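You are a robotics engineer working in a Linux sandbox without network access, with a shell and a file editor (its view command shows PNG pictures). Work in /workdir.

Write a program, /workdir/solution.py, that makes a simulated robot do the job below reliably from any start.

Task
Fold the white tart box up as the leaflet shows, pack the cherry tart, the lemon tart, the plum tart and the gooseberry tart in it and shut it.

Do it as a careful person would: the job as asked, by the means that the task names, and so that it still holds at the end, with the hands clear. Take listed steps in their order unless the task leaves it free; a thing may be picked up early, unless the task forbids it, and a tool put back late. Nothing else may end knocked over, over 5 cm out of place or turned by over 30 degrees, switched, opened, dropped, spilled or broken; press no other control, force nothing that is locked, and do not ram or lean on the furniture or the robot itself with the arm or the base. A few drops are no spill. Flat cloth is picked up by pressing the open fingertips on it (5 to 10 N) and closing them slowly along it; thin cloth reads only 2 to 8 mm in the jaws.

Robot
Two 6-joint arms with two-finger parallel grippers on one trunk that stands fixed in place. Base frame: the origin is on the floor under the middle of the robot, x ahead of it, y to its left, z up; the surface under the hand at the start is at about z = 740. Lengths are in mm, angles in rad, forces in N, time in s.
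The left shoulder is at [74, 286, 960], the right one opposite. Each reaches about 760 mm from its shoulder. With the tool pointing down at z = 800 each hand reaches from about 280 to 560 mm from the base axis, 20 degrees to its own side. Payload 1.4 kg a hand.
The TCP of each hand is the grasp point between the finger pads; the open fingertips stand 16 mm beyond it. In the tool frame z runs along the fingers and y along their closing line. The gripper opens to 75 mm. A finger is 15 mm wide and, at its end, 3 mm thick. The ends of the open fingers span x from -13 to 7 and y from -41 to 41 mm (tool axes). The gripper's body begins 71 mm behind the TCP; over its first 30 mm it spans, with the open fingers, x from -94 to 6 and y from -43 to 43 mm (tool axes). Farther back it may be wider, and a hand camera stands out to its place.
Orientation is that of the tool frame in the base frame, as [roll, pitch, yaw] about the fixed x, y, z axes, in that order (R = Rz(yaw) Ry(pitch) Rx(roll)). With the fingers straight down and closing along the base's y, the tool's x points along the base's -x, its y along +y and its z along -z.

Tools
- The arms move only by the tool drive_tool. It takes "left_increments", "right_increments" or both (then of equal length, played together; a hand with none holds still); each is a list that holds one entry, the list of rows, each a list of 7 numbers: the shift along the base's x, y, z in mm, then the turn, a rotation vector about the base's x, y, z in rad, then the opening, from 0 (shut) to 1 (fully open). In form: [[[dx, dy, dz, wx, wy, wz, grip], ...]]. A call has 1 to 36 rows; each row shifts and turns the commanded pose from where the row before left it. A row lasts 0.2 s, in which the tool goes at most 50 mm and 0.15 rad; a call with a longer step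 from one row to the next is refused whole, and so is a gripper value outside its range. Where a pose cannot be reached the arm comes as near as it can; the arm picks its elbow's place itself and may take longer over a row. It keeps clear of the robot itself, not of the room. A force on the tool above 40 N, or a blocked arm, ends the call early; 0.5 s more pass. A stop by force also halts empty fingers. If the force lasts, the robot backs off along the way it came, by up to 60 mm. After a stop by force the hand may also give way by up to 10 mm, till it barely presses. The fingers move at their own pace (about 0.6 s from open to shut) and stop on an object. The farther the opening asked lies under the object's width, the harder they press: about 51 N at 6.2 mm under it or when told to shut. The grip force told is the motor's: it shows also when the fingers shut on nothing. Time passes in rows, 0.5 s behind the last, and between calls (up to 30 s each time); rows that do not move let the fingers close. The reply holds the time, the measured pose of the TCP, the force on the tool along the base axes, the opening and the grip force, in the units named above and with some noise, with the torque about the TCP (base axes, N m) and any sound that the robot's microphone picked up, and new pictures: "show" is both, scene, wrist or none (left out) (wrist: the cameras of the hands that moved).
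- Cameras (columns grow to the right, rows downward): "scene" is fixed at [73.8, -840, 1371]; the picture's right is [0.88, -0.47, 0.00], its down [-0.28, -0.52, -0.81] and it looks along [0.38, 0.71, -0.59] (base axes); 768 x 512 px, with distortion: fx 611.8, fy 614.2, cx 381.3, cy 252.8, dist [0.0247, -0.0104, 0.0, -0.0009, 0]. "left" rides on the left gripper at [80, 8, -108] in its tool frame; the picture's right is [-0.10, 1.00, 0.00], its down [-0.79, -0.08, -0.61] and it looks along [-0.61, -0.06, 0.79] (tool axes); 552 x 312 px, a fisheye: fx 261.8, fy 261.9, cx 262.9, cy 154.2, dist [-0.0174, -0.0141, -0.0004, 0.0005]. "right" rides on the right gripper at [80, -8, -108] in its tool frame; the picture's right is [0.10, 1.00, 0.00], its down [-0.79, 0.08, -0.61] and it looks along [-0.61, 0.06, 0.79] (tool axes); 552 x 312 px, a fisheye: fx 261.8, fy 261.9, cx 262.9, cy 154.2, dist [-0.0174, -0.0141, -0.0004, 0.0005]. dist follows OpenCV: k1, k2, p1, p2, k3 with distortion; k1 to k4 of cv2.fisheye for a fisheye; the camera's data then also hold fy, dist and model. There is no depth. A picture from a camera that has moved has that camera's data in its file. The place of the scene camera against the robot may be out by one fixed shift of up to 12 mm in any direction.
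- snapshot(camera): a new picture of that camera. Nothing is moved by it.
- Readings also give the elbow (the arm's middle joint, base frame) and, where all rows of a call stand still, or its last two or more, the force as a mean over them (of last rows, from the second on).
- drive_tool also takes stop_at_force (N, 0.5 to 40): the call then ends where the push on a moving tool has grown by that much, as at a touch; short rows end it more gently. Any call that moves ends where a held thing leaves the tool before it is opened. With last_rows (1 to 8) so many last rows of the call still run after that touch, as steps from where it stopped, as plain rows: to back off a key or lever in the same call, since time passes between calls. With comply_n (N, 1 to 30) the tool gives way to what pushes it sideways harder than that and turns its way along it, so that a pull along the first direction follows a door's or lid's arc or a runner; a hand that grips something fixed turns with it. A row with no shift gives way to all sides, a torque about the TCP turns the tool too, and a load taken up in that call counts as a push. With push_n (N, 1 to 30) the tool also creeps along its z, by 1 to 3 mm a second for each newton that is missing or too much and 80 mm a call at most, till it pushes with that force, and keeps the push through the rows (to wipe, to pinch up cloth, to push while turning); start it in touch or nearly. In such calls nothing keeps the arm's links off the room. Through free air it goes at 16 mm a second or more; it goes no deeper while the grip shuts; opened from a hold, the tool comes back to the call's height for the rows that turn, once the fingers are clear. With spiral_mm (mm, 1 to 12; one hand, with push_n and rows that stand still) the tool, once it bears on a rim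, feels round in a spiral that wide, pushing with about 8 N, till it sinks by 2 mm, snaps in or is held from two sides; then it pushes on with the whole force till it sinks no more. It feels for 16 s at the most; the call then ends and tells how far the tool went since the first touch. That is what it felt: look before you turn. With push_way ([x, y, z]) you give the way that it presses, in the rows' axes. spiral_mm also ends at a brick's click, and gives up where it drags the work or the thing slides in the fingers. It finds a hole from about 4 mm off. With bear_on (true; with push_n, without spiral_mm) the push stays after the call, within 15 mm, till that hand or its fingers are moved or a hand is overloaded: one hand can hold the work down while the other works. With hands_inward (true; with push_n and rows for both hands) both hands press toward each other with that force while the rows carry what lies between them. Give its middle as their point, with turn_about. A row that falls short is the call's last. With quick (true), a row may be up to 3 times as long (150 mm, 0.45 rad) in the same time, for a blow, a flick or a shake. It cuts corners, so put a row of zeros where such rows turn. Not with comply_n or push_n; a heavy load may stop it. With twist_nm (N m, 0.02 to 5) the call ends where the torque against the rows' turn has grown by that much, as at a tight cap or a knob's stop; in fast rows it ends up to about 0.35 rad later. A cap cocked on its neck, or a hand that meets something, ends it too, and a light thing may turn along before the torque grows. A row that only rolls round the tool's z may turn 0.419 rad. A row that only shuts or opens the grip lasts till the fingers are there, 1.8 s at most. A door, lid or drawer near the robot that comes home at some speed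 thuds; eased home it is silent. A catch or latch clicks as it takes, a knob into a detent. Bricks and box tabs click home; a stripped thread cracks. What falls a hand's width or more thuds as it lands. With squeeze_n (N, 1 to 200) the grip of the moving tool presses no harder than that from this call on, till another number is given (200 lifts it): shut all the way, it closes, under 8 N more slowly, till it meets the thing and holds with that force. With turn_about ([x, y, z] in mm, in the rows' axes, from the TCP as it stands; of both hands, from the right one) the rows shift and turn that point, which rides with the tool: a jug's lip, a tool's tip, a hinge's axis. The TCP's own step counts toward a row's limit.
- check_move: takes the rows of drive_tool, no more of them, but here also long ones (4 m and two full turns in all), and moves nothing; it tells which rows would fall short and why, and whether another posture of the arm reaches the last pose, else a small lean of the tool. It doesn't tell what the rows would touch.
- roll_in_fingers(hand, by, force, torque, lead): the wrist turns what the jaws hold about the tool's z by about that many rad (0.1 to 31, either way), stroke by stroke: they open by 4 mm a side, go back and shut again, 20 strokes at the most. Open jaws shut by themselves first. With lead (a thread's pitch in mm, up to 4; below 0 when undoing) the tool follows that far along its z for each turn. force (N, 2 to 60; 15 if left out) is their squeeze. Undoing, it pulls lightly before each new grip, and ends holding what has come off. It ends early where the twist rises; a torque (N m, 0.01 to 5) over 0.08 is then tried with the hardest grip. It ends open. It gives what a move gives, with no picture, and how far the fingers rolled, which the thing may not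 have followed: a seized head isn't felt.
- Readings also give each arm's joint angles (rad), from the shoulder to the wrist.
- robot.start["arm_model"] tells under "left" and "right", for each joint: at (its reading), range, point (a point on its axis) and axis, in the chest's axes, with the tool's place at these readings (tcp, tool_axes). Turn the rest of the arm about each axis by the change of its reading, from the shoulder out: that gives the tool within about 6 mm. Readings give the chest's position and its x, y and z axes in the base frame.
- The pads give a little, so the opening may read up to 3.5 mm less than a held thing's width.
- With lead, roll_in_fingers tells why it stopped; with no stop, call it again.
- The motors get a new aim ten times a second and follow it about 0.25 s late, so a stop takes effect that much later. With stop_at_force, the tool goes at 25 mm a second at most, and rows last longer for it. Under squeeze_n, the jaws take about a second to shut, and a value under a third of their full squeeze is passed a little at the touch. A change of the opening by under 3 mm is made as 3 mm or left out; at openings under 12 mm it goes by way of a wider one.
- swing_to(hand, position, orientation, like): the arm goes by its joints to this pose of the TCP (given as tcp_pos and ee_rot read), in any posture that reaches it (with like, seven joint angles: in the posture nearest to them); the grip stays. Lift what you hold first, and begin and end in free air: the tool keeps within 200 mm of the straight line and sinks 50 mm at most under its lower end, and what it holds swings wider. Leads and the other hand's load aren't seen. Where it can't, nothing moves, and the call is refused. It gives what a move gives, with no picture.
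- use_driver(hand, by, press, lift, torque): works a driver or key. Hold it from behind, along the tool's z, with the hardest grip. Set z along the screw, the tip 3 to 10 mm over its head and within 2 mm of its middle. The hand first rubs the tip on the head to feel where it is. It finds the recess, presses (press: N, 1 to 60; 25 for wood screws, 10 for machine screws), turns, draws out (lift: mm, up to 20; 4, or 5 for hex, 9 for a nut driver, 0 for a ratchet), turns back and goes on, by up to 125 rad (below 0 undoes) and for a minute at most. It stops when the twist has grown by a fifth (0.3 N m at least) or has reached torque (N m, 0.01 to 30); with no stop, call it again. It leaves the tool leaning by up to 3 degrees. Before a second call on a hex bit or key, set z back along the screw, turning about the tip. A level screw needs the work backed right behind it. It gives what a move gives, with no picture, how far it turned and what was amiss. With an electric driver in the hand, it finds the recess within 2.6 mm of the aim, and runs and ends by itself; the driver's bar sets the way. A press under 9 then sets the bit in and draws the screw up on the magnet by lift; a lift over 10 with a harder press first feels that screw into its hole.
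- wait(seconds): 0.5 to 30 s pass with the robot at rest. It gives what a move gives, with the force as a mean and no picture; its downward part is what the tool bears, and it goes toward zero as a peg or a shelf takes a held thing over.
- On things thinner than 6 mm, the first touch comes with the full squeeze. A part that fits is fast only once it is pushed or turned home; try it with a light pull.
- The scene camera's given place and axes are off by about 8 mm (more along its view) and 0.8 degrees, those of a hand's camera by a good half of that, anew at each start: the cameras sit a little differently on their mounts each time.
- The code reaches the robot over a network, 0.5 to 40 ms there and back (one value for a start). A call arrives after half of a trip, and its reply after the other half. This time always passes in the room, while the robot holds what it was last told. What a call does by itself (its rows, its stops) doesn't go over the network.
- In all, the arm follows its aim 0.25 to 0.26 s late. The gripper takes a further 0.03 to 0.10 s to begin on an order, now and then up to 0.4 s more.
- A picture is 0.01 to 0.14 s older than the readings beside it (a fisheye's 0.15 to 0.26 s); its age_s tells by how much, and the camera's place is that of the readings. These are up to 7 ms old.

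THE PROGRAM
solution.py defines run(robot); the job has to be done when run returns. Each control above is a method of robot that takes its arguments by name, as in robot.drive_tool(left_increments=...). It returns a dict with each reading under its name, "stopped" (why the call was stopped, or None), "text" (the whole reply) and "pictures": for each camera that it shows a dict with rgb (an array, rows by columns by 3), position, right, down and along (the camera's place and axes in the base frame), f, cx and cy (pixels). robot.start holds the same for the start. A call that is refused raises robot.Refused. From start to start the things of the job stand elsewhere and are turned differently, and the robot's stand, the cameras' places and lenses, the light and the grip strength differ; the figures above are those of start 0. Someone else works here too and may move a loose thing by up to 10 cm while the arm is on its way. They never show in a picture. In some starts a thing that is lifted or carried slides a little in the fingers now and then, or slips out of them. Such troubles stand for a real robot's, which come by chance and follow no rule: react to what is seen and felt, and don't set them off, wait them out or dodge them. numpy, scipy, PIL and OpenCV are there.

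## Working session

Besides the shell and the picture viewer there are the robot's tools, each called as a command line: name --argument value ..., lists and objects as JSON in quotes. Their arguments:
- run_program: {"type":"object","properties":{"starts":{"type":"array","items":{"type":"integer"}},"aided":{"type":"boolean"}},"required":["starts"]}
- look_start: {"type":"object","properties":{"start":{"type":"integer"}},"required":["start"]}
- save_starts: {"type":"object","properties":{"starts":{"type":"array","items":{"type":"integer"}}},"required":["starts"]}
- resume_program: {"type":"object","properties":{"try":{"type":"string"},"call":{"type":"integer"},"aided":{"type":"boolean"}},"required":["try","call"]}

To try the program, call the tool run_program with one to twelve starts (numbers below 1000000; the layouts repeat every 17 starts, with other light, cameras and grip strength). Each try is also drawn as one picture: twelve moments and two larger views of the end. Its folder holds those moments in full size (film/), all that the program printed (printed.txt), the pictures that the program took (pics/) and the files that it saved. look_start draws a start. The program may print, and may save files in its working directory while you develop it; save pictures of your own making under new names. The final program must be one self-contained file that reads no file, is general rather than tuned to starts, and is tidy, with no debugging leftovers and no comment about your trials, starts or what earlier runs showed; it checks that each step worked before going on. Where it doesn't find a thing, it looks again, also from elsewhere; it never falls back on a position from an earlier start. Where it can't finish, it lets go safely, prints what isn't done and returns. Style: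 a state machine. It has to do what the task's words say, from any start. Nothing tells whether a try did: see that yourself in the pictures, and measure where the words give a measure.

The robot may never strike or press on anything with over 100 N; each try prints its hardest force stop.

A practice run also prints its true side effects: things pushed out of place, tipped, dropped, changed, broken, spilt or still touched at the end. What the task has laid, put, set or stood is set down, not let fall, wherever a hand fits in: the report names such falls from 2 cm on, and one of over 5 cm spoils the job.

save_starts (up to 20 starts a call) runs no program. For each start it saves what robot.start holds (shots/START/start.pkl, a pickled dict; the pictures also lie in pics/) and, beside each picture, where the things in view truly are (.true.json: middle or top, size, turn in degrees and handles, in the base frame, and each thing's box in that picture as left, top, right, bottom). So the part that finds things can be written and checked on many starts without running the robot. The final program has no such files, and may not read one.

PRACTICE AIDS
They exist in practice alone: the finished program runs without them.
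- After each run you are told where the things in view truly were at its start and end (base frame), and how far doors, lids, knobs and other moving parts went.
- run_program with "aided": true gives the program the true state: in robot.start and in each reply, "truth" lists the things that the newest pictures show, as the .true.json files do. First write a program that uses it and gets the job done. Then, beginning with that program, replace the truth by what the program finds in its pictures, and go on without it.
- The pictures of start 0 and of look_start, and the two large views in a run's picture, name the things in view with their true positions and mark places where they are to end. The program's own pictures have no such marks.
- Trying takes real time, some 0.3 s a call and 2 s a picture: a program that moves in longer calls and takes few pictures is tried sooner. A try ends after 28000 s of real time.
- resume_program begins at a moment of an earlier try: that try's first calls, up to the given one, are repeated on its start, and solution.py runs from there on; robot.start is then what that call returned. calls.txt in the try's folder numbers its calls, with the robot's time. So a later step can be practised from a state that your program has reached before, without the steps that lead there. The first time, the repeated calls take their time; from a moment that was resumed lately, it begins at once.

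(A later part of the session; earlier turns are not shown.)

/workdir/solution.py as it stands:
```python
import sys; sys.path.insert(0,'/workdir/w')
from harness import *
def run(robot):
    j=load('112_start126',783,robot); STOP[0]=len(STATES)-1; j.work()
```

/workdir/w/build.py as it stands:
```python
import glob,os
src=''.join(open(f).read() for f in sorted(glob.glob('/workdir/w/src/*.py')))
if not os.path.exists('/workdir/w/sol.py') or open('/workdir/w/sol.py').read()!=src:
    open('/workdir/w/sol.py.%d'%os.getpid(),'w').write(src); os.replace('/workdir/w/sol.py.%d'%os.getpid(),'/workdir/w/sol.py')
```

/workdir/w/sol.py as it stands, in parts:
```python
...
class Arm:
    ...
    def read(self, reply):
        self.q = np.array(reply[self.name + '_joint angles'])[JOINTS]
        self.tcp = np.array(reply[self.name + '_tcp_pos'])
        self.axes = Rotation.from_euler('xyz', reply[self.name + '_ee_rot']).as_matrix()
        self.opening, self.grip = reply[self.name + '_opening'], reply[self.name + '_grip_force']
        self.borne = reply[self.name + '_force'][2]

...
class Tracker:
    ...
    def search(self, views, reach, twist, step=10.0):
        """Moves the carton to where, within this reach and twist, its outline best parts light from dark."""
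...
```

```bash
cd /workdir/w; cp -r src src_old9; cat src/b_see.py src/b_table.py
```

```text
# ---------------------------------------------------------------- the carton

CARD = 3.0


def mirrored(half):
    return half + [(-u, v) for u, v in half[::-1]]


def blank():
    """Each panel's parent, the way it points from its crease, and its outline in the flat blank.

    The carton's frame has its origin in the middle of the floor, u across it and v toward the front wall.
    """
    panels = {
        'floor': (None, (0, 0), mirrored([(81.5, -84.8), (81.5, 88.2)])),
        'front': ('floor', (0, 1), mirrored([(81, 88.2), (81, 139.2)])),
        'rim': ('front', (0, 1), mirrored([(80, 139.2), (80, 146.3)])),
        'inner': ('rim', (0, 1), mirrored([(79.5, 146.3), (77, 196.5), (61.5, 196.5), (60, 199.6),
                                           (29.5, 199.6), (28, 196.5)])),
        'back': ('floor', (0, -1), mirrored([(81, -84.8), (81, -135.8)])),
        'lid': ('back', (0, -1), mirrored([(77.5, -135.8), (77.5, -298.8)])),
        'flap': ('lid', (0, -1), mirrored([(73, -298.8), (61.3, -342.3)]))}
    for name, s in (('near', -1), ('far', 1)):
        side = name + ' side'
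        for part, parent, out, outline in (
                (' side', 'floor', (s, 0), [(81.5, 85), (133.6, 85), (133.6, -81.3), (81.5, -81.3)]),
                (' front ear', side, (0, 1), [(84, 85), (84, 145.5), (122.3, 145.5), (132, 126), (132, 85)]),
                (' back ear', side, (0, -1), [(84, -81.3), (84, -139.3), (122, -139.3), (131.7, -119), (131.7, -81.3)]),
                (' wing', 'lid', (s, 0), [(77.5, -292), (121.3, -275.3), (121.3, -189), (110, -168), (101, -156.5),
                                          (92, -147.5), (84, -143.3), (77.5, -141.5)])):
            panels[name + part] = parent, out, [(s * u, v) for u, v in outline]
    return panels


class Panel:
    def __init__(self, name, parent, out, outline):
        self.name, self.index, self.parent = name, INDEX[name], INDEX.get(parent)
        self.outline = np.c_[outline, np.zeros(len(outline))]
        self.out = vec(*out, 0)
        self.hinge = self.outline[0]
        self.axis = np.cross(self.out, Z)
        self.length = ((self.outline - self.hinge) @ self.out).max()
        self.chain = {self.index} | (PANELS[parent].chain if parent else set())

    def holds(self, spots):
        a = self.outline[:, None]
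        b = np.roll(a, -1, 0)
        u, v = spots[:, 0], spots[:, 1]
        cut = a[..., 0] + (v - a[..., 1]) * (b[..., 0] - a[..., 0]) / (b[..., 1] - a[..., 1] + 1e-12)
        return (((a[..., 1] > v) != (b[..., 1] > v)) & (u < cut)).sum(0) % 2 == 1


INDEX = {name: i for i, name in enumerate(blank())}
PANELS = {}
for _name, _spec in blank().items():
    PANELS[_name] = Panel(_name, *_spec)
FOLDS = list(PANELS.values())[1:]
MOVES = np.array([[i in p.chain for i in range(len(PANELS))] for p in PANELS.values()], float)
CUT, CREASE, SLOT = range(3)


def panel_frames(angles):
    """Turn and shift that take each panel from the flat blank to its place at these fold angles."""
    R, t = np.tile(np.eye(3), (len(PANELS), 1, 1)), np.tile(Z * CARD / 2, (len(PANELS), 1))
    for p in FOLDS:
        R[p.index] = R[p.parent] @ turn(p.axis, angles[p.index])
        t[p.index] = t[p.parent] + (R[p.parent] - R[p.index]) @ p.hinge
    return R, t


def edge_marks(step=7.0):
    """Spots along all cuts, creases and slots: panel, kind, place, direction and outward normal."""
    marks = [(0, SLOT, s * u, 82, 0, *X, *Y) for s in (-1, 1) for u in range(33, 58, 6)]
    for p in PANELS.values():
        ends = np.roll(p.outline, -1, 0)
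        sense = np.sign(np.cross(p.outline, ends)[:, 2].sum())
        for a, b in zip(p.outline, ends):
            n = round(np.linalg.norm(b - a) / step)
            for x in (a + (b - a) * (k + 0.5) / n for k in range(n)):
                if not any(c.parent == p.index and abs((x - c.hinge) @ c.out) < 0.1
                           and (x - c.outline[0]) @ (x - c.outline[-1]) < 0 for c in FOLDS):
                    creased = p.parent is not None and abs((x - p.hinge) @ p.out) < 0.1
                    marks.append((p.index, CREASE if creased else CUT, *x, *unit(b - a),
                                  *np.cross(unit(b - a), Z) * sense))
    marks = np.array(marks)
    return marks[:, 0].astype(int), marks[:, 1].astype(int), marks[:, 2:5], marks[:, 5:8], marks[:, 8:]


OWNER, KIND, SPOT, ALONG, OUTWARD = edge_marks()
PARENT = np.array([p.parent or 0 for p in PANELS.values()])[OWNER]


def first_hit(frames, eye, spots):
    """For rays from the eye through the spots: the panel met first (or -1), and how far on, the spot being at 1."""
    depth, who = np.full(len(spots), np.inf), np.full(len(spots), -1)
    for p, R, t in zip(PANELS.values(), *frames):
        e, d = (eye - t) @ R, (spots - eye) @ R
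        k = (np.sign(e[2]) * CARD / 2 - e[2]) / np.where(np.abs(d[:, 2]) < 1e-9, 1e-9, d[:, 2])
        hit = (k > 0) & (k < depth) & p.holds(e + k[:, None] * d)
        depth[hit], who[hit] = k[hit], p.index
    return who, depth


# ---------------------------------------------------------------- pictures

OUTLINE, OVERLAP, GROOVE, BEND, RAW = range(5)
EDGE_NOISE = vec(0.6, 1.2, 1.0, 1.5, 0.8)
FINGER_ENDS = np.array([vec(6, -40, 17), vec(6, 40, 17)])
Edges = namedtuple('Edges', 'mark spot look place across pixel normal worth')


def finger_end(image, guess):
    """The pixel of a dark fingertip's end, if it stands against something light."""
    x0, y0 = int(guess[0]) - 30, int(guess[1]) - 32
    patch = cv2.resize(np.float32(image[y0:y0 + 75, x0:x0 + 60]), None, fx=4, fy=4, interpolation=cv2.INTER_CUBIC)
    dark = np.percentile(patch[-40:], 15)
    level = dark * 1.3 + 5
    for _ in range(2):
        mask = cv2.morphologyEx(np.uint8(patch < level), cv2.MORPH_OPEN, np.ones((5, 5)))
        count, labels, stats, _ = cv2.connectedComponentsWithStats(mask)
        k = 1 + np.argmax(stats[1:, 4]) if count > 1 else 0
        top = stats[k, 1]
        if top < 24:
            return None
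        x = np.nonzero(labels[top:top + 8] == k)[1].mean()
        behind = np.median(patch[top - 20:top - 8, max(int(x) - 10, 0):int(x) + 10])
        level = (dark + behind) / 2
    return vec(x0 + (x + 0.5) / 4 - 0.5, y0 + top / 4 - 0.5) if behind > 1.8 * dark else None


class View:
    """A picture from a hand's fisheye camera; `spheres` wrap what may hide the carton, in the camera's frame."""

    def __init__(self, picture, spheres):
        self.rgb = picture['rgb']
        self.focal, self.centre = vec(picture['f'], picture['fy']), vec(picture['cx'], picture['cy'])
        self.dist = picture['dist']
        log = np.log(cv2.GaussianBlur(self.rgb.astype(np.float32), (0, 0), 0.7) + 4)
        self.tint = log[..., :2] - log[..., 1:]
        lum, warm, red = log.mean(2), self.tint.sum(2), self.tint[..., 0]
        bright = lum > np.percentile(lum, 88)
        lum = lum - np.median(lum[bright])
        warm, red = (a - np.percentile(a[bright], 30) for a in (warm, red))
        self.light, self.blue = np.exp(lum), np.exp(lum - warm / 2)
        self.card = np.clip((0.52 - warm) / 0.25, 0, 1) * np.clip((lum + 1.35) / 0.3, 0, 1)
        rays = self.rays(np.dstack(np.meshgrid(np.arange(lum.shape[1]), np.arange(lum.shape[0]))))
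        covered = lambda more: (rays @ spheres[:, :3].T > np.sqrt(
            ((spheres[:, :3] ** 2).sum(1) - (spheres[:, 3] + more) ** 2).clip(0))).any(2)
        dark = ((lum < -0.6) & covered(14) | (lum < -1.35)) & (warm < 0.3) & (red < 0.4) | covered(-3)
        dark = cv2.morphologyEx(np.uint8(dark), cv2.MORPH_OPEN, np.ones((5, 5)))
        self.hidden = np.float32(cv2.dilate(dark, np.ones((7, 7))))

    def spread(self, angle):
        k, a = self.dist, np.minimum(angle * angle, 2.6)
        return 1 + a * (k[0] + a * (k[1] + a * (k[2] + a * k[3])))

    def project(self, c):
        r = np.hypot(c[..., 0], c[..., 1]) + 1e-9
        angle = np.arctan2(r, c[..., 2])
        return c[..., :2] * (angle * self.spread(angle) / r)[..., None] * self.focal + self.centre

    def rays(self, pixels):
        m = (pixels - self.centre) / self.focal
        angle = r = np.linalg.norm(m, axis=-1, keepdims=True) + 1e-9
        for _ in range(8):
            angle = r / self.spread(angle)
        return np.concatenate([m * np.sin(angle) / r, np.cos(angle)], -1)

    @staticmethod
    def sample(image, pixels, outside=0):
        if not pixels.size:
            return np.zeros(pixels.shape[:-1])
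        grid = np.float32(pixels).reshape(-1, pixels.shape[-2], 2)
        return cv2.remap(np.float32(image), grid, None, cv2.INTER_LINEAR,
                         borderValue=outside).reshape(pixels.shape[:-1])

    def edges(self, R, eye, angles, in_picture=True):
        """The carton's edges that a camera with axes R at `eye` (both in the carton's frame) should show."""
        frames = panel_frames(angles)
        placed = lambda v: np.einsum('nij,nj->ni', frames[0][OWNER], v)
        dot = lambda a, b: (a * b).sum(1)
        along, outward, face = placed(ALONG), placed(OUTWARD), frames[0][OWNER][:, :, 2]
        place = placed(SPOT) + frames[1][OWNER]
        ray = unit(place - eye)
        across = unit(np.cross(along, ray))
        across *= np.sign(dot(across, outward))[:, None]
        inside = dot(ray, face) < 0
        inside &= (KIND != CREASE) | (dot(ray, frames[0][PARENT][:, :, 2]) < 0)
        corner = (KIND == CREASE) * np.tan(np.radians(angles[OWNER].clip(0, 100)) / 2)
        lip = np.where(inside, CARD / 2, -CARD / 2)[:, None] * (Z - corner[:, None] * OUTWARD)
        place = place + placed(lip)
        far = np.linalg.norm(place - eye, axis=1)
        depth = first_hit(frames, eye, place - 0.6 * outward)[1]
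        seen = (1 - depth) * far < 3 + CARD / np.maximum(np.abs(dot(ray, face)), 0.15)
        step = across * far[:, None] / self.focal[0]
        behind, depth = first_hit(frames, eye, place + 2 * step)
        free = (behind < 0) & (first_hit(frames, eye, place + 5 * step)[0] < 0)
        flat = (np.abs(angles[OWNER]) < 17) | (KIND == SLOT)
        raw = (KIND == CUT) & (-dot(ray, outward) * CARD * self.focal[0] / far > 1.2)
        over_table = place[:, 2] < -260 * ray[:, 2]
        look = np.select([free & over_table, free, raw, KIND == CUT, flat], [OUTLINE, OVERLAP, RAW, OVERLAP, GROOVE], BEND)
        seen &= free | (look != OVERLAP) | ((depth - 1) * far > 6) & (behind >= 0)
        seen &= (look != RAW) | ((depth - 1) * far > 5)
        seen &= np.abs(dot(ray, along)) < 0.95
        pixel = self.project((place - eye) @ R)
        tangent = self.project((place + along - eye) @ R) - pixel
        worth = np.minimum(np.linalg.norm(tangent, axis=1), 1) * np.where(np.abs(dot(ray, face)) < 0.12, 0.3, 1)
        normal = unit(tangent)[:, ::-1] * (-1, 1)
        normal *= np.sign(dot(self.project((place + across - eye) @ R) - pixel, normal))[:, None]
        if in_picture:
            seen &= self.sample(self.hidden, pixel, 1) < 0.5
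        return Edges(*(a[seen] for a in (np.arange(len(seen)), SPOT + lip, look, place, across, pixel, normal, worth)))

    def evidence(self, edges, reach):
        """Up to four offsets across each edge at which the picture shows such an edge, and how clearly."""
        line = edges.pixel[:, None] + np.arange(-reach - 4, reach + 5)[:, None] * edges.normal[:, None]
        aside = (edges.normal[:, ::-1] * (2, -2))[:, None]

        def profile(image, outside=0):
            values = sum(self.sample(image, line + j * aside, outside) for j in (-1, 0, 1)) / 3
            return lambda j: values[:, 4 + j:values.shape[1] - 4 + j]
        light, blue, card, hidden = profile(self.light), profile(self.blue), profile(self.card), profile(self.hidden, 1)
        level = np.maximum(light(-2), light(2)) + 1e-3
        drop = (light(-1) - light(1)) / level
        outline = ((blue(-1) - blue(1)) / (blue(-2) + 1e-3)).clip(0) * (card(-3) - card(3)).clip(0, 1) / 0.15
        overlap = np.maximum(np.abs(drop) * np.maximum(card(-3), card(3)) / 0.06, outline)
        groove = (np.minimum(light(-4), light(4)) - light(0)).clip(0) / level * np.minimum(card(-4), card(4)) / 0.05
        raw = drop.clip(0) * card(-3) / 0.15
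        sign = np.choose(edges.look[:, None], [outline, overlap, groove, np.maximum(overlap, groove), raw])
        sign *= hidden(0) < 0.1
        a, b, c = sign[:, :-2], sign[:, 1:-1], sign[:, 2:]
        peaks = np.where((b > a) & (b >= c), b, 0)
        best = np.argsort(-peaks, 1)[:, :4]
        a, b, c, peaks = (np.take_along_axis(x, best, 1) for x in (a, b, c, peaks))
        offset = best + 1 - reach + 0.5 * (a - c) / np.minimum(a - 2 * b + c, -1e-6)
        return offset.clip(-reach, reach), np.tanh(peaks) ** 2

    def fit(self, R0, eye0, angles0, spread, unsure=()):
        """Fits the camera's turn and shift and the fold angles, whose prior covariance is `spread`.

        Gives the change, the information that the picture holds, the edges and how well each was matched.
        """
        y, prior = np.zeros(len(spread)), np.linalg.inv(spread)
        for reach in (40, 20, 10, 6, 4):
            R, eye, angles = rot(y[:3]) @ R0, eye0 + y[3:6], angles0 + y[6:]
            edges = self.edges(R, eye, angles)
            if len(edges.mark) < 10:
                return 0 * y, 0 * prior, edges, np.zeros(len(edges.mark))
            offset, clarity = self.evidence(edges, reach)
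            clarity[MOVES[OWNER[edges.mark]][:, list(unsure)].any(1)] = 0
            slope = np.stack([((self.project((edges.place + d - eye) @ R) - edges.pixel) * edges.normal).sum(1)
                              for d in np.eye(3) / 10], 1) * 10
            J = np.c_[-np.cross(edges.place - eye, slope), -slope, MOVES[OWNER[edges.mark]]]
            J[:, 6] = 0
            for p, Rp, tp in zip(FOLDS, *(f[1:] for f in panel_frames(angles))):
                swing = np.cross(Rp @ p.axis, edges.place - Rp @ p.hinge - tp)
                J[:, 6 + p.index] *= np.radians((swing * slope).sum(1))
            step, doubt = np.zeros(len(y)), np.sqrt(np.einsum('ni,ij,nj->n', J, spread, J))
            for width in reach * vec(0.6, 0.45, 0.35, 0.25, 0.2):
                sigma = np.hypot(EDGE_NOISE[edges.look], np.minimum(width, doubt))
                miss = offset - (J @ step)[:, None]
                odds = clarity * np.exp(-0.5 * (miss / sigma[:, None]) ** 2)
                weight = odds.sum(1) / (odds.sum(1) + 0.08) / sigma ** 2 / 3
                miss = (odds * miss).sum(1) / (odds.sum(1) + 1e-9)
                info = J.T @ (J * weight[:, None])
                step = step + np.linalg.solve(info + prior, J.T @ (weight * miss) - prior @ (y + step))
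            y = y + step
        return y, info, edges, (clarity * (np.abs(offset - (J @ step)[:, None]) < 2)).max(1)


# ---------------------------------------------------------------- keeping track

ARM_DOUBT = np.r_[[0.04] * 6, [0.002] * 3, [0.004] * 3, [0.01] * 3, [4.5] * 3]
BOX, ANGLES = 36, 42
SURE_FIT, CLEAR_FIT, GOOD_FIT = 0.68, 0.6, 0.5


class Tracker:
< truncated lines 282-345 >
...doubt, between=None):
        i = ANGLES + INDEX[name]
        self.angles[INDEX[name]] = angle
        self.P[i] = self.P[:, i] = 0
        self.P[i, i] = doubt ** 2
        if between:
            self.ranges[name] = between

    def loosen(self, shift=0.0, yaw=0.0, folds=0.0):
        self.P[BOX:, BOX:] += np.diag(np.r_[0, 0, np.radians(yaw), shift, shift, 0, [folds] * len(PANELS)] ** 2)

    def camera_in_tool(self, hand):
        (axes, eye), errors = self.mount[hand], self.arms[hand].errors
        return rot(errors[12:15]) @ axes, eye + errors[15:]

    def camera(self, hand):
        """The camera's axes and place in the base frame."""
        arm = self.arms[hand]
        tcp, R = arm.forward(arm.true_joints())[:2]
        axes, eye = self.camera_in_tool(hand)
        return R @ axes, tcp + R @ eye

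    def local(self, hand):
        axes, eye = self.camera(hand)
        return self.R.T @ axes, self.R.T @ (eye - self.origin)

    def screens(self, hand, tarts):
        """The spheres that wrap both arms and some tarts, as this hand's camera has them before it."""
        axes, eye = self.camera(hand)
        spheres = [np.c_[a.hull(a.true_joints(), a.opening), HULL_RADIUS] for a in self.arms.values()]
        spheres += [np.r_[a.forward(a.true_joints())[0] - 8 * Z, 33] for a in self.arms.values() if a.holding]
        spheres = np.vstack(spheres + [np.r_[foot + 8 * Z, 32] for foot in tarts])
        spheres[:, :3] = (spheres[:, :3] - eye) @ axes
        return spheres[np.linalg.norm(spheres[:, :3], axis=1) > spheres[:, 3] + 45]

    def correct(self, change):
        for k, h in enumerate(HANDS):
            self.arms[h].errors += change[18 * k:18 * k + 18]
        self.R = rot(change[BOX:BOX + 3]) @ self.R
        self.origin = self.origin + change[BOX + 3:ANGLES]
        self.angles = self.angles + change[ANGLES:]

    def forget_play(self, hand):
        """The play in the joints is drawn anew, the more so the farther the arm has gone."""
        arm, k = self.arms[hand], 18 * HANDS.index(hand)
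        play = slice(k + 6, k + 12)
        keep = 0.97 * np.exp(-np.linalg.norm(arm.q - self.last_q[hand]) / 0.8)
        self.last_q[hand] = arm.q
        arm.errors[6:12] *= keep
        self.P[play] *= keep
        self.P[:, play] *= keep
        self.P[play, play] += (1 - keep ** 2) * np.diag(ARM_DOUBT[6:12] ** 2)

    def see_fingers(self, hand, view):
        """Ties the camera to the fingertips, once: in the lightest parts of several pictures they stand out clearly."""
        if hand not in self.glimpses or self.arms[hand].opening < OPEN - 1:
            return
        self.glimpses[hand].append(view.rgb[..., 0])
        axes, eye = self.camera_in_tool(hand)
        show = lambda d: view.project((FINGER_ENDS - eye - d[3:]) @ rot(d[:3]) @ axes).ravel()
        expected = show(np.zeros(6))
        ends = [finger_end(np.max(self.glimpses[hand], 0), p) for p in expected.reshape(2, 2)]
        if len(self.glimpses[hand]) < 3 or any(end is None for end in ends):
            return
        H, k = np.zeros((4, len(self.P))), 18 * HANDS.index(hand)
        H[:, k + 12:k + 18] = np.array([show(d) - expected for d in np.eye(6) / 1000]).T * 1000
        S = H @ self.P @ H.T + np.eye(4) * 0.5 ** 2
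        gain = self.P @ H.T @ np.linalg.inv(S)
        self.correct(gain @ (np.ravel(ends) - expected))
        self.P -= gain @ S @ gain.T
        del self.glimpses[hand]

    def sensitivity(self, hand):
        """How the camera's pose in the carton's frame, and the fold angles, follow from the state."""
        arm, k = self.arms[hand], 18 * HANDS.index(hand)
        _, R, points, axes = arm.forward(arm.true_joints())
        eye = self.camera(hand)[1]
        H = np.zeros((6 + len(PANELS), len(self.P)))
        H[:6, k:k + 6] = H[:6, k + 6:k + 12] = np.r_[axes.T, np.cross(axes, eye - points).T]
        H[:3, k + 12:k + 15] = H[3:6, k + 15:k + 18] = R
        H[:6, BOX:ANGLES] = -np.eye(6)
        H[3:6, BOX:BOX + 3] = -np.cross(np.eye(3), eye - self.origin).T
        H[:3], H[3:6] = self.R.T @ H[:3], self.R.T @ H[3:6]
        H[6:, ANGLES:] = np.eye(len(PANELS))
        return H

    def scan(self, hand, view):
        """Tries each doubtful fold through its range of angles, and keeps the one that the picture bears out."""
        H = self.sensitivity(hand)
        R, eye = self.local(hand)
        y = view.fit(R, eye, self.angles, H @ self.P @ H.T, unsure=[INDEX[name] for name in self.ranges])[0]
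        R, eye = rot(y[:3]) @ R, eye + y[3:6]
        for name, (low, high) in self.ranges.items():
            i, angles, scores = INDEX[name], self.angles + y[6:], {}
            for angles[i] in np.arange(low, high + 1, 3.0):
                edges = view.edges(R, eye, angles)
                offset, clarity = view.evidence(edges, 6)
                match = (clarity * np.exp(-0.5 * (offset / 2.5) ** 2)).max(1)
                scores[angles[i]] = np.where(edges.look == OUTLINE, match - 0.5, (match - 0.3) / 2).sum()
            self.expect(name, max(scores, key=lambda angle: scores[angle] - abs(angle - self[name]) / 25), 3)

    def trial(self, hand, view, guess):
        """Fits the carton to a picture.

        Gives the share of its edges that match, a merit that also counts how many do, and the new state and covariance.
        """
        for name, (angle, doubt) in guess.items():
            self.expect(name, angle, doubt)
        if self.ranges:
            self.scan(hand, view)
        H = self.sensitivity(hand)
        S = H @ self.P @ H.T
        y, info, edges, matched = view.fit(*self.local(hand), self.angles, S)
        faint = (edges.look != OUTLINE) | (view.sample(view.card, edges.pixel + 4 * edges.normal) > 0.5)
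        worth = edges.worth * np.select([KIND[edges.mark] == SLOT, edges.look == GROOVE, faint], [1.5, 0.15, 0.5], 1)
        ways = [worth * (np.abs(ALONG[edges.mark, k]) > 0.6) for k in (0, 1)]
        gain = self.P @ H.T @ np.linalg.inv(S)
        P = self.P - gain @ (S - np.linalg.inv(np.linalg.inv(S) + info)) @ gain.T
        share = min((w @ matched + 1.2) / (w.sum() + 3) for w in ways)
        return share, share + worth @ (matched - 0.45) / 150, self.angles.copy(), gain @ y, (P + P.T) / 2

    def see_carton(self, hand, view, least=GOOD_FIT):
        """Takes in the best fit of the carton to a picture, if it is good enough."""
        before, trials = (self.angles, self.P), []
        for guess in self.guesses or [{}]:
            self.angles, self.P = (a.copy() for a in before)
            trials.append(self.trial(hand, view, guess))
        share, _, self.angles, change, self.P = max(trials, key=lambda trial: trial[1])
        if share < least:
            self.angles, self.P = before
            return False
        self.correct(change)
        self.fit, self.ranges, self.guesses = share, {}, []
        return True

    def search(self, views, reach, twist, step=10.0):
        """Moves the carton to where, within this reach and twist, its outline best parts light from dark."""
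        shifts = np.arange(-reach, reach + 1, step)
        shifts = np.array([vec(u, v, 0) for u in shifts for v in shifts])
        twists = np.arange(-twist, twist + 1, 4.0)
        score = np.zeros((len(twists), len(shifts)))
        for hand, view in views.items():
            R, eye = self.local(hand)
            edges = view.edges(R, eye, self.angles, in_picture=False)
            pick = np.flatnonzero(edges.look == OUTLINE)[::3]
            spots = np.r_[edges.place[pick] - 12 * edges.across[pick], edges.place[pick] + 12 * edges.across[pick]]
            lightness = cv2.blur((2 * view.card - 1) * (1 - view.hidden), (5, 5))
            for row, angle in zip(score, twists):
                seen = view.sample(lightness, view.project(((spots @ turn(Z, angle).T - eye) @ R)[None]
                                                           + (shifts @ R)[:, None]))
                row += np.minimum(seen[:, :len(pick)], -seen[:, len(pick):]).sum(1)
        i, j = np.unravel_index(np.argmax(score), score.shape)
        self.origin, self.R = self.at(shifts[j]), self.R @ turn(Z, twists[i])
        self.loosen(shift=10, yaw=3)


# ---------------------------------------------------------------- the table and the tarts

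# Tints are the logarithms of red over green and of green over blue. These are taken from the table's wood.
PASTRY = vec(0.01, 0.2)
FILLINGS = {'cherry': vec(1.2, -0.3), 'lemon': vec(-0.15, 1.0), 'plum': vec(0.45, -0.75), 'gooseberry': vec(-0.43, 0.72)}
TART_RADIUS, TART_HEIGHT, FILLING_HEIGHT = 26.5, 20.0, 17.5
CELL = 6.0


def grid(xs, ys, z):
    return np.dstack([*np.meshgrid(xs, ys, indexing='ij'), np.full((len(xs), len(ys)), z)])


def ring(step, inner, outer, toward=(0, 0)):
    """Weights for the mean over a ring, or over that half of it which lies toward a side."""
    side = np.arange(-round(outer / step) - 1, round(outer / step) + 2) * step
    r = np.hypot(side, side[:, None])
    weight = np.clip((np.minimum(r - inner, outer - r)) / step + 0.5, 0, 1) * (grid(side, side, 0)[..., :2] @ toward >= 0)
    return np.float32(weight / weight.sum())


class Table:
    """What the cameras have shown of the table: bare wood, white things beside the carton, and the tarts' feet."""

    def __init__(self, box):
        self.box = box
        self.cells = grid(np.arange(170, 830, CELL), np.arange(-660, 661, CELL), TABLE)
        self.bare, self.white = np.zeros((2, *self.cells.shape[:2]), bool)
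        self.jumps, self.pairs = np.zeros((2, *self.bare[2:].shape))
        self.edge, self.slant = self.cells[0, 0, 0], 0.0
        self.wood = {}
        self.tarts, self.packed = {}, {}
        self.upturned = set()

    def in_slots(self):
        return {name: self.box.at(spot) for name, spot in self.packed.items()}

    def feet(self):
        """The feet of all tarts whose place is known, loose or packed."""
        return {**self.tarts, **self.in_slots()}

    def tint(self, hand, view):
        if hand not in self.wood:
            self.wood[hand] = np.median(view.tint[(view.card < 0.05) & (view.hidden == 0)], 0)
        return view.tint - self.wood[hand]

    def pixels(self, hand, view, spots):
        axes, eye = self.box.camera(hand)
        return view.project((spots - eye) @ axes)

    def chart(self, hand, view):
        pixels, tint = self.pixels(hand, view, self.cells), self.tint(hand, view)
        clear = view.sample(view.hidden, pixels, 1) < 0.1
        red, yellow = (view.sample(cv2.blur(tint[..., k], (3, 3)), pixels) for k in (0, 1))
        carton = np.zeros(clear.shape, np.uint8)
        for outline in self.box.outlines():
            cv2.fillConvexPoly(carton, np.int32((outline - self.cells[0, 0])[:, 1::-1] / CELL + 0.5), 1)
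        clear &= cv2.dilate(carton, np.ones((7, 7))) == 0
        wood = clear & (np.abs(red - 0.8 * yellow) < 0.2) & (red + yellow > -0.4)
        self.bare |= wood
        self.white |= cv2.morphologyEx(np.uint8(clear & (view.sample(view.card, pixels) > 0.7)),
                                       cv2.MORPH_OPEN, np.ones((3, 3))) > 0
        self.trace_edge(wood[2:] & clear[:-2], np.hypot(red[2:] - red[:-2], yellow[2:] - yellow[:-2]) > 0.1)

    def trace_edge(self, pairs, jumps):
        """The table's near edge is the line across it along which the tint jumps from that of wood to another."""
        self.pairs += pairs
        self.jumps += pairs & jumps
        (x, y, _), lines = np.moveaxis(self.cells[1:-1], -1, 0), [(0.45, self.cells[0, 0, 0], 0.0)]
        for slant in np.linspace(-0.06, 0.06, 13):
            strips = np.int32((x - slant * y) / CELL * 2).ravel()
            jumped, seen = (np.convolve(np.bincount(strips, count.ravel()), (1, 2, 2, 2, 1), 'same')[:int(720 / CELL)] / 8
                            for count in (self.jumps, self.pairs))
            share = jumped / (seen + 30)
            lines.append((share.max(), (share.argmax() + 0.5) * CELL / 2, slant))
        _, self.edge, self.slant = max(lines)

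    def from_edge(self, spots):
        return spots[..., 0] - self.slant * spots[..., 1] - self.edge

    def from_leaflet(self, spots):
        """How far spots are from the leaflet, which leans back from its foot."""
        foot = self.white & ~self.bare & (self.cells[..., 0] > 450) & (np.abs(self.cells[..., 1]) < 450)
        away = cv2.distanceTransform(np.uint8(~foot), cv2.DIST_L2, 5) * CELL
        below = (spots - self.cells[0, 0]) @ np.array([[0, 1], [1, 0], [0, -0.4]]) / CELL
        return View.sample(away, below.reshape(1, -1, 2), 500).reshape(spots.shape[:-1])

    def free_spots(self, margin):
        bare = cv2.morphologyEx(np.uint8(self.bare), cv2.MORPH_CLOSE, np.ones((11, 11))) & ~self.white
        bare[self.from_edge(self.cells) <= 0] = 0
        return self.cells[cv2.distanceTransform(np.pad(bare, 1), cv2.DIST_L2, 5)[1:-1, 1:-1] * CELL > margin]

    def match(self, hand, view, name, around, reach):
        """The foot of the best likeness of a tart within reach of a place and at its height, and how good it is."""
        step = 1.5 if reach < 200 else 2.5
        side = np.arange(-reach - 30, reach + 31, step)
        upright = name in FILLINGS and name not in self.upturned
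        top = (FILLING_HEIGHT if upright else TART_HEIGHT) * Z
        spots = grid(around[0] + side, around[1] + side, around[2]) + top
        pixels = self.pixels(hand, view, spots)
        mean = lambda image, *shape: cv2.filter2D(view.sample(image, pixels), -1, ring(step, *shape),
                                                  borderType=cv2.BORDER_CONSTANT)
        if upright:
            filling, pastry = self.colours(hand, view, name)
            score = ((mean(filling, 11, 20) - mean(filling, 20.5, 29) - 0.3 * mean(filling, -9, 4))
                     * (2 * mean(pastry, 21.5, 25)).clip(0, 1))
        else:
            grey = np.clip(-self.tint(hand, view).sum(2) / self.wood[hand].sum() / 0.3 - 1, 0, 1)
            foil, ray = grey * np.clip((view.light - 0.3) / 0.15, 0, 1), around - self.box.camera(hand)[1]
            outline = max(21.5, 28 + TART_HEIGHT * np.hypot(*ray[:2]) / ray[2])
            score = (mean(foil, -9, 20) - mean(foil, outline, outline + 5.5, ray[:2]) - 1.5 * mean(grey, 36, 46)
                     - 2 * (1 - mean(1 - view.hidden, 20, 32, ray[:2])))
        best = np.unravel_index(np.argmax(score), score.shape)
        return spots[best] - top, score[best]

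    def colours(self, hand, view, name):
        """How much each pixel looks like a tart's filling, and whether it could be pastry."""
        tint, colour = self.tint(hand, view) - PASTRY, FILLINGS[name] - PASTRY
        along, aside = (tint @ (c / (colour @ colour)) for c in (colour, colour[::-1] * (1, -1)))
        nearest = tint @ unit(colour) >= np.max([tint @ unit(c - PASTRY) for c in FILLINGS.values()], 0)
        return (nearest * np.clip((along - 1.2 * np.abs(aside) - 0.15) / 0.45, 0, 1),
                (np.abs(tint[..., 0]) < 0.25) & (tint[..., 1] > -0.3))
```

```bash
cd /workdir/w; python build.py; python - <<'E'
import ast,re,collections
s=open('sol.py').read(); t=ast.parse(s)
defs=collections.Counter(); uses=collections.Counter()
for n in ast.walk(t):
    if isinstance(n,(ast.FunctionDef,ast.ClassDef)): defs[n.name]+=1
    elif isinstance(n,ast.Name): (defs if isinstance(n.ctx,ast.Store) else uses)[n.id]+=1
    elif isinstance(n,ast.Attribute): (defs if isinstance(n.ctx,ast.Store) else uses)[n.attr]+=1
    elif isinstance(n,ast.alias): defs[(n.asname or n.name).split('.')[0]]+=1
print([k for k in defs if not uses[k]])
for f in ast.walk(t):
    if isinstance(f,ast.FunctionDef):
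        loads={n.id for n in ast.walk(f) if isinstance(n,ast.Name) and isinstance(n.ctx,ast.Load)}
        st={n.id for n in ast.walk(f) if isinstance(n,ast.Name) and isinstance(n.ctx,ast.Store)}|{a.arg for a in f.args.args}
        u=st-loads-{'_','self'}
        if u: print(f.name,u)
print(len(s.split('\n')),'lines; longest',max(map(len,s.split('\n'))))
print([l for l in s.split('\n') if re.search(r'print\(|open\(|truth|TODO|debug',l)])
E
```

```text
['run', '__doc__', '__getitem__', '_']
search {'row'}
2346 lines; longest 127
["            print('The box is folded, packed and shut.')", "            print('Stopped: %s. Not done: %s.' % (trouble, ', '.join(state[0] for state in STATES[self.stage:])))"]
```

```bash
cd /workdir/w; export OMP_NUM_THREADS=1 OPENBLAS_NUM_THREADS=1; (python dry2.py 0 3 6 10 > d1.txt 2>&1 &  python dry2.py 11 13 15 16 > d2.txt 2>&1; wait); grep -h "!call\|NO PLAN\|UPSET\|Stopped\|Error\|dry done\|NO ROUTE" d1.txt d2.txt | cut -c1-160; python build.py; cp sol.py ../solution.py
```

```text
0 dry done 658 calls 4906 rows 12 s
3 dry done 666 calls 4891 rows 15 s
6 dry done 670 calls 4882 rows 24 s
10 dry done 685 calls 5123 rows 19 s
11 dry done 653 calls 4893 rows 26 s
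13 dry done 644 calls 4769 rows 16 s
15 dry done 643 calls 4775 rows 20 s
16 dry done 669 calls 4938 rows 19 s
```

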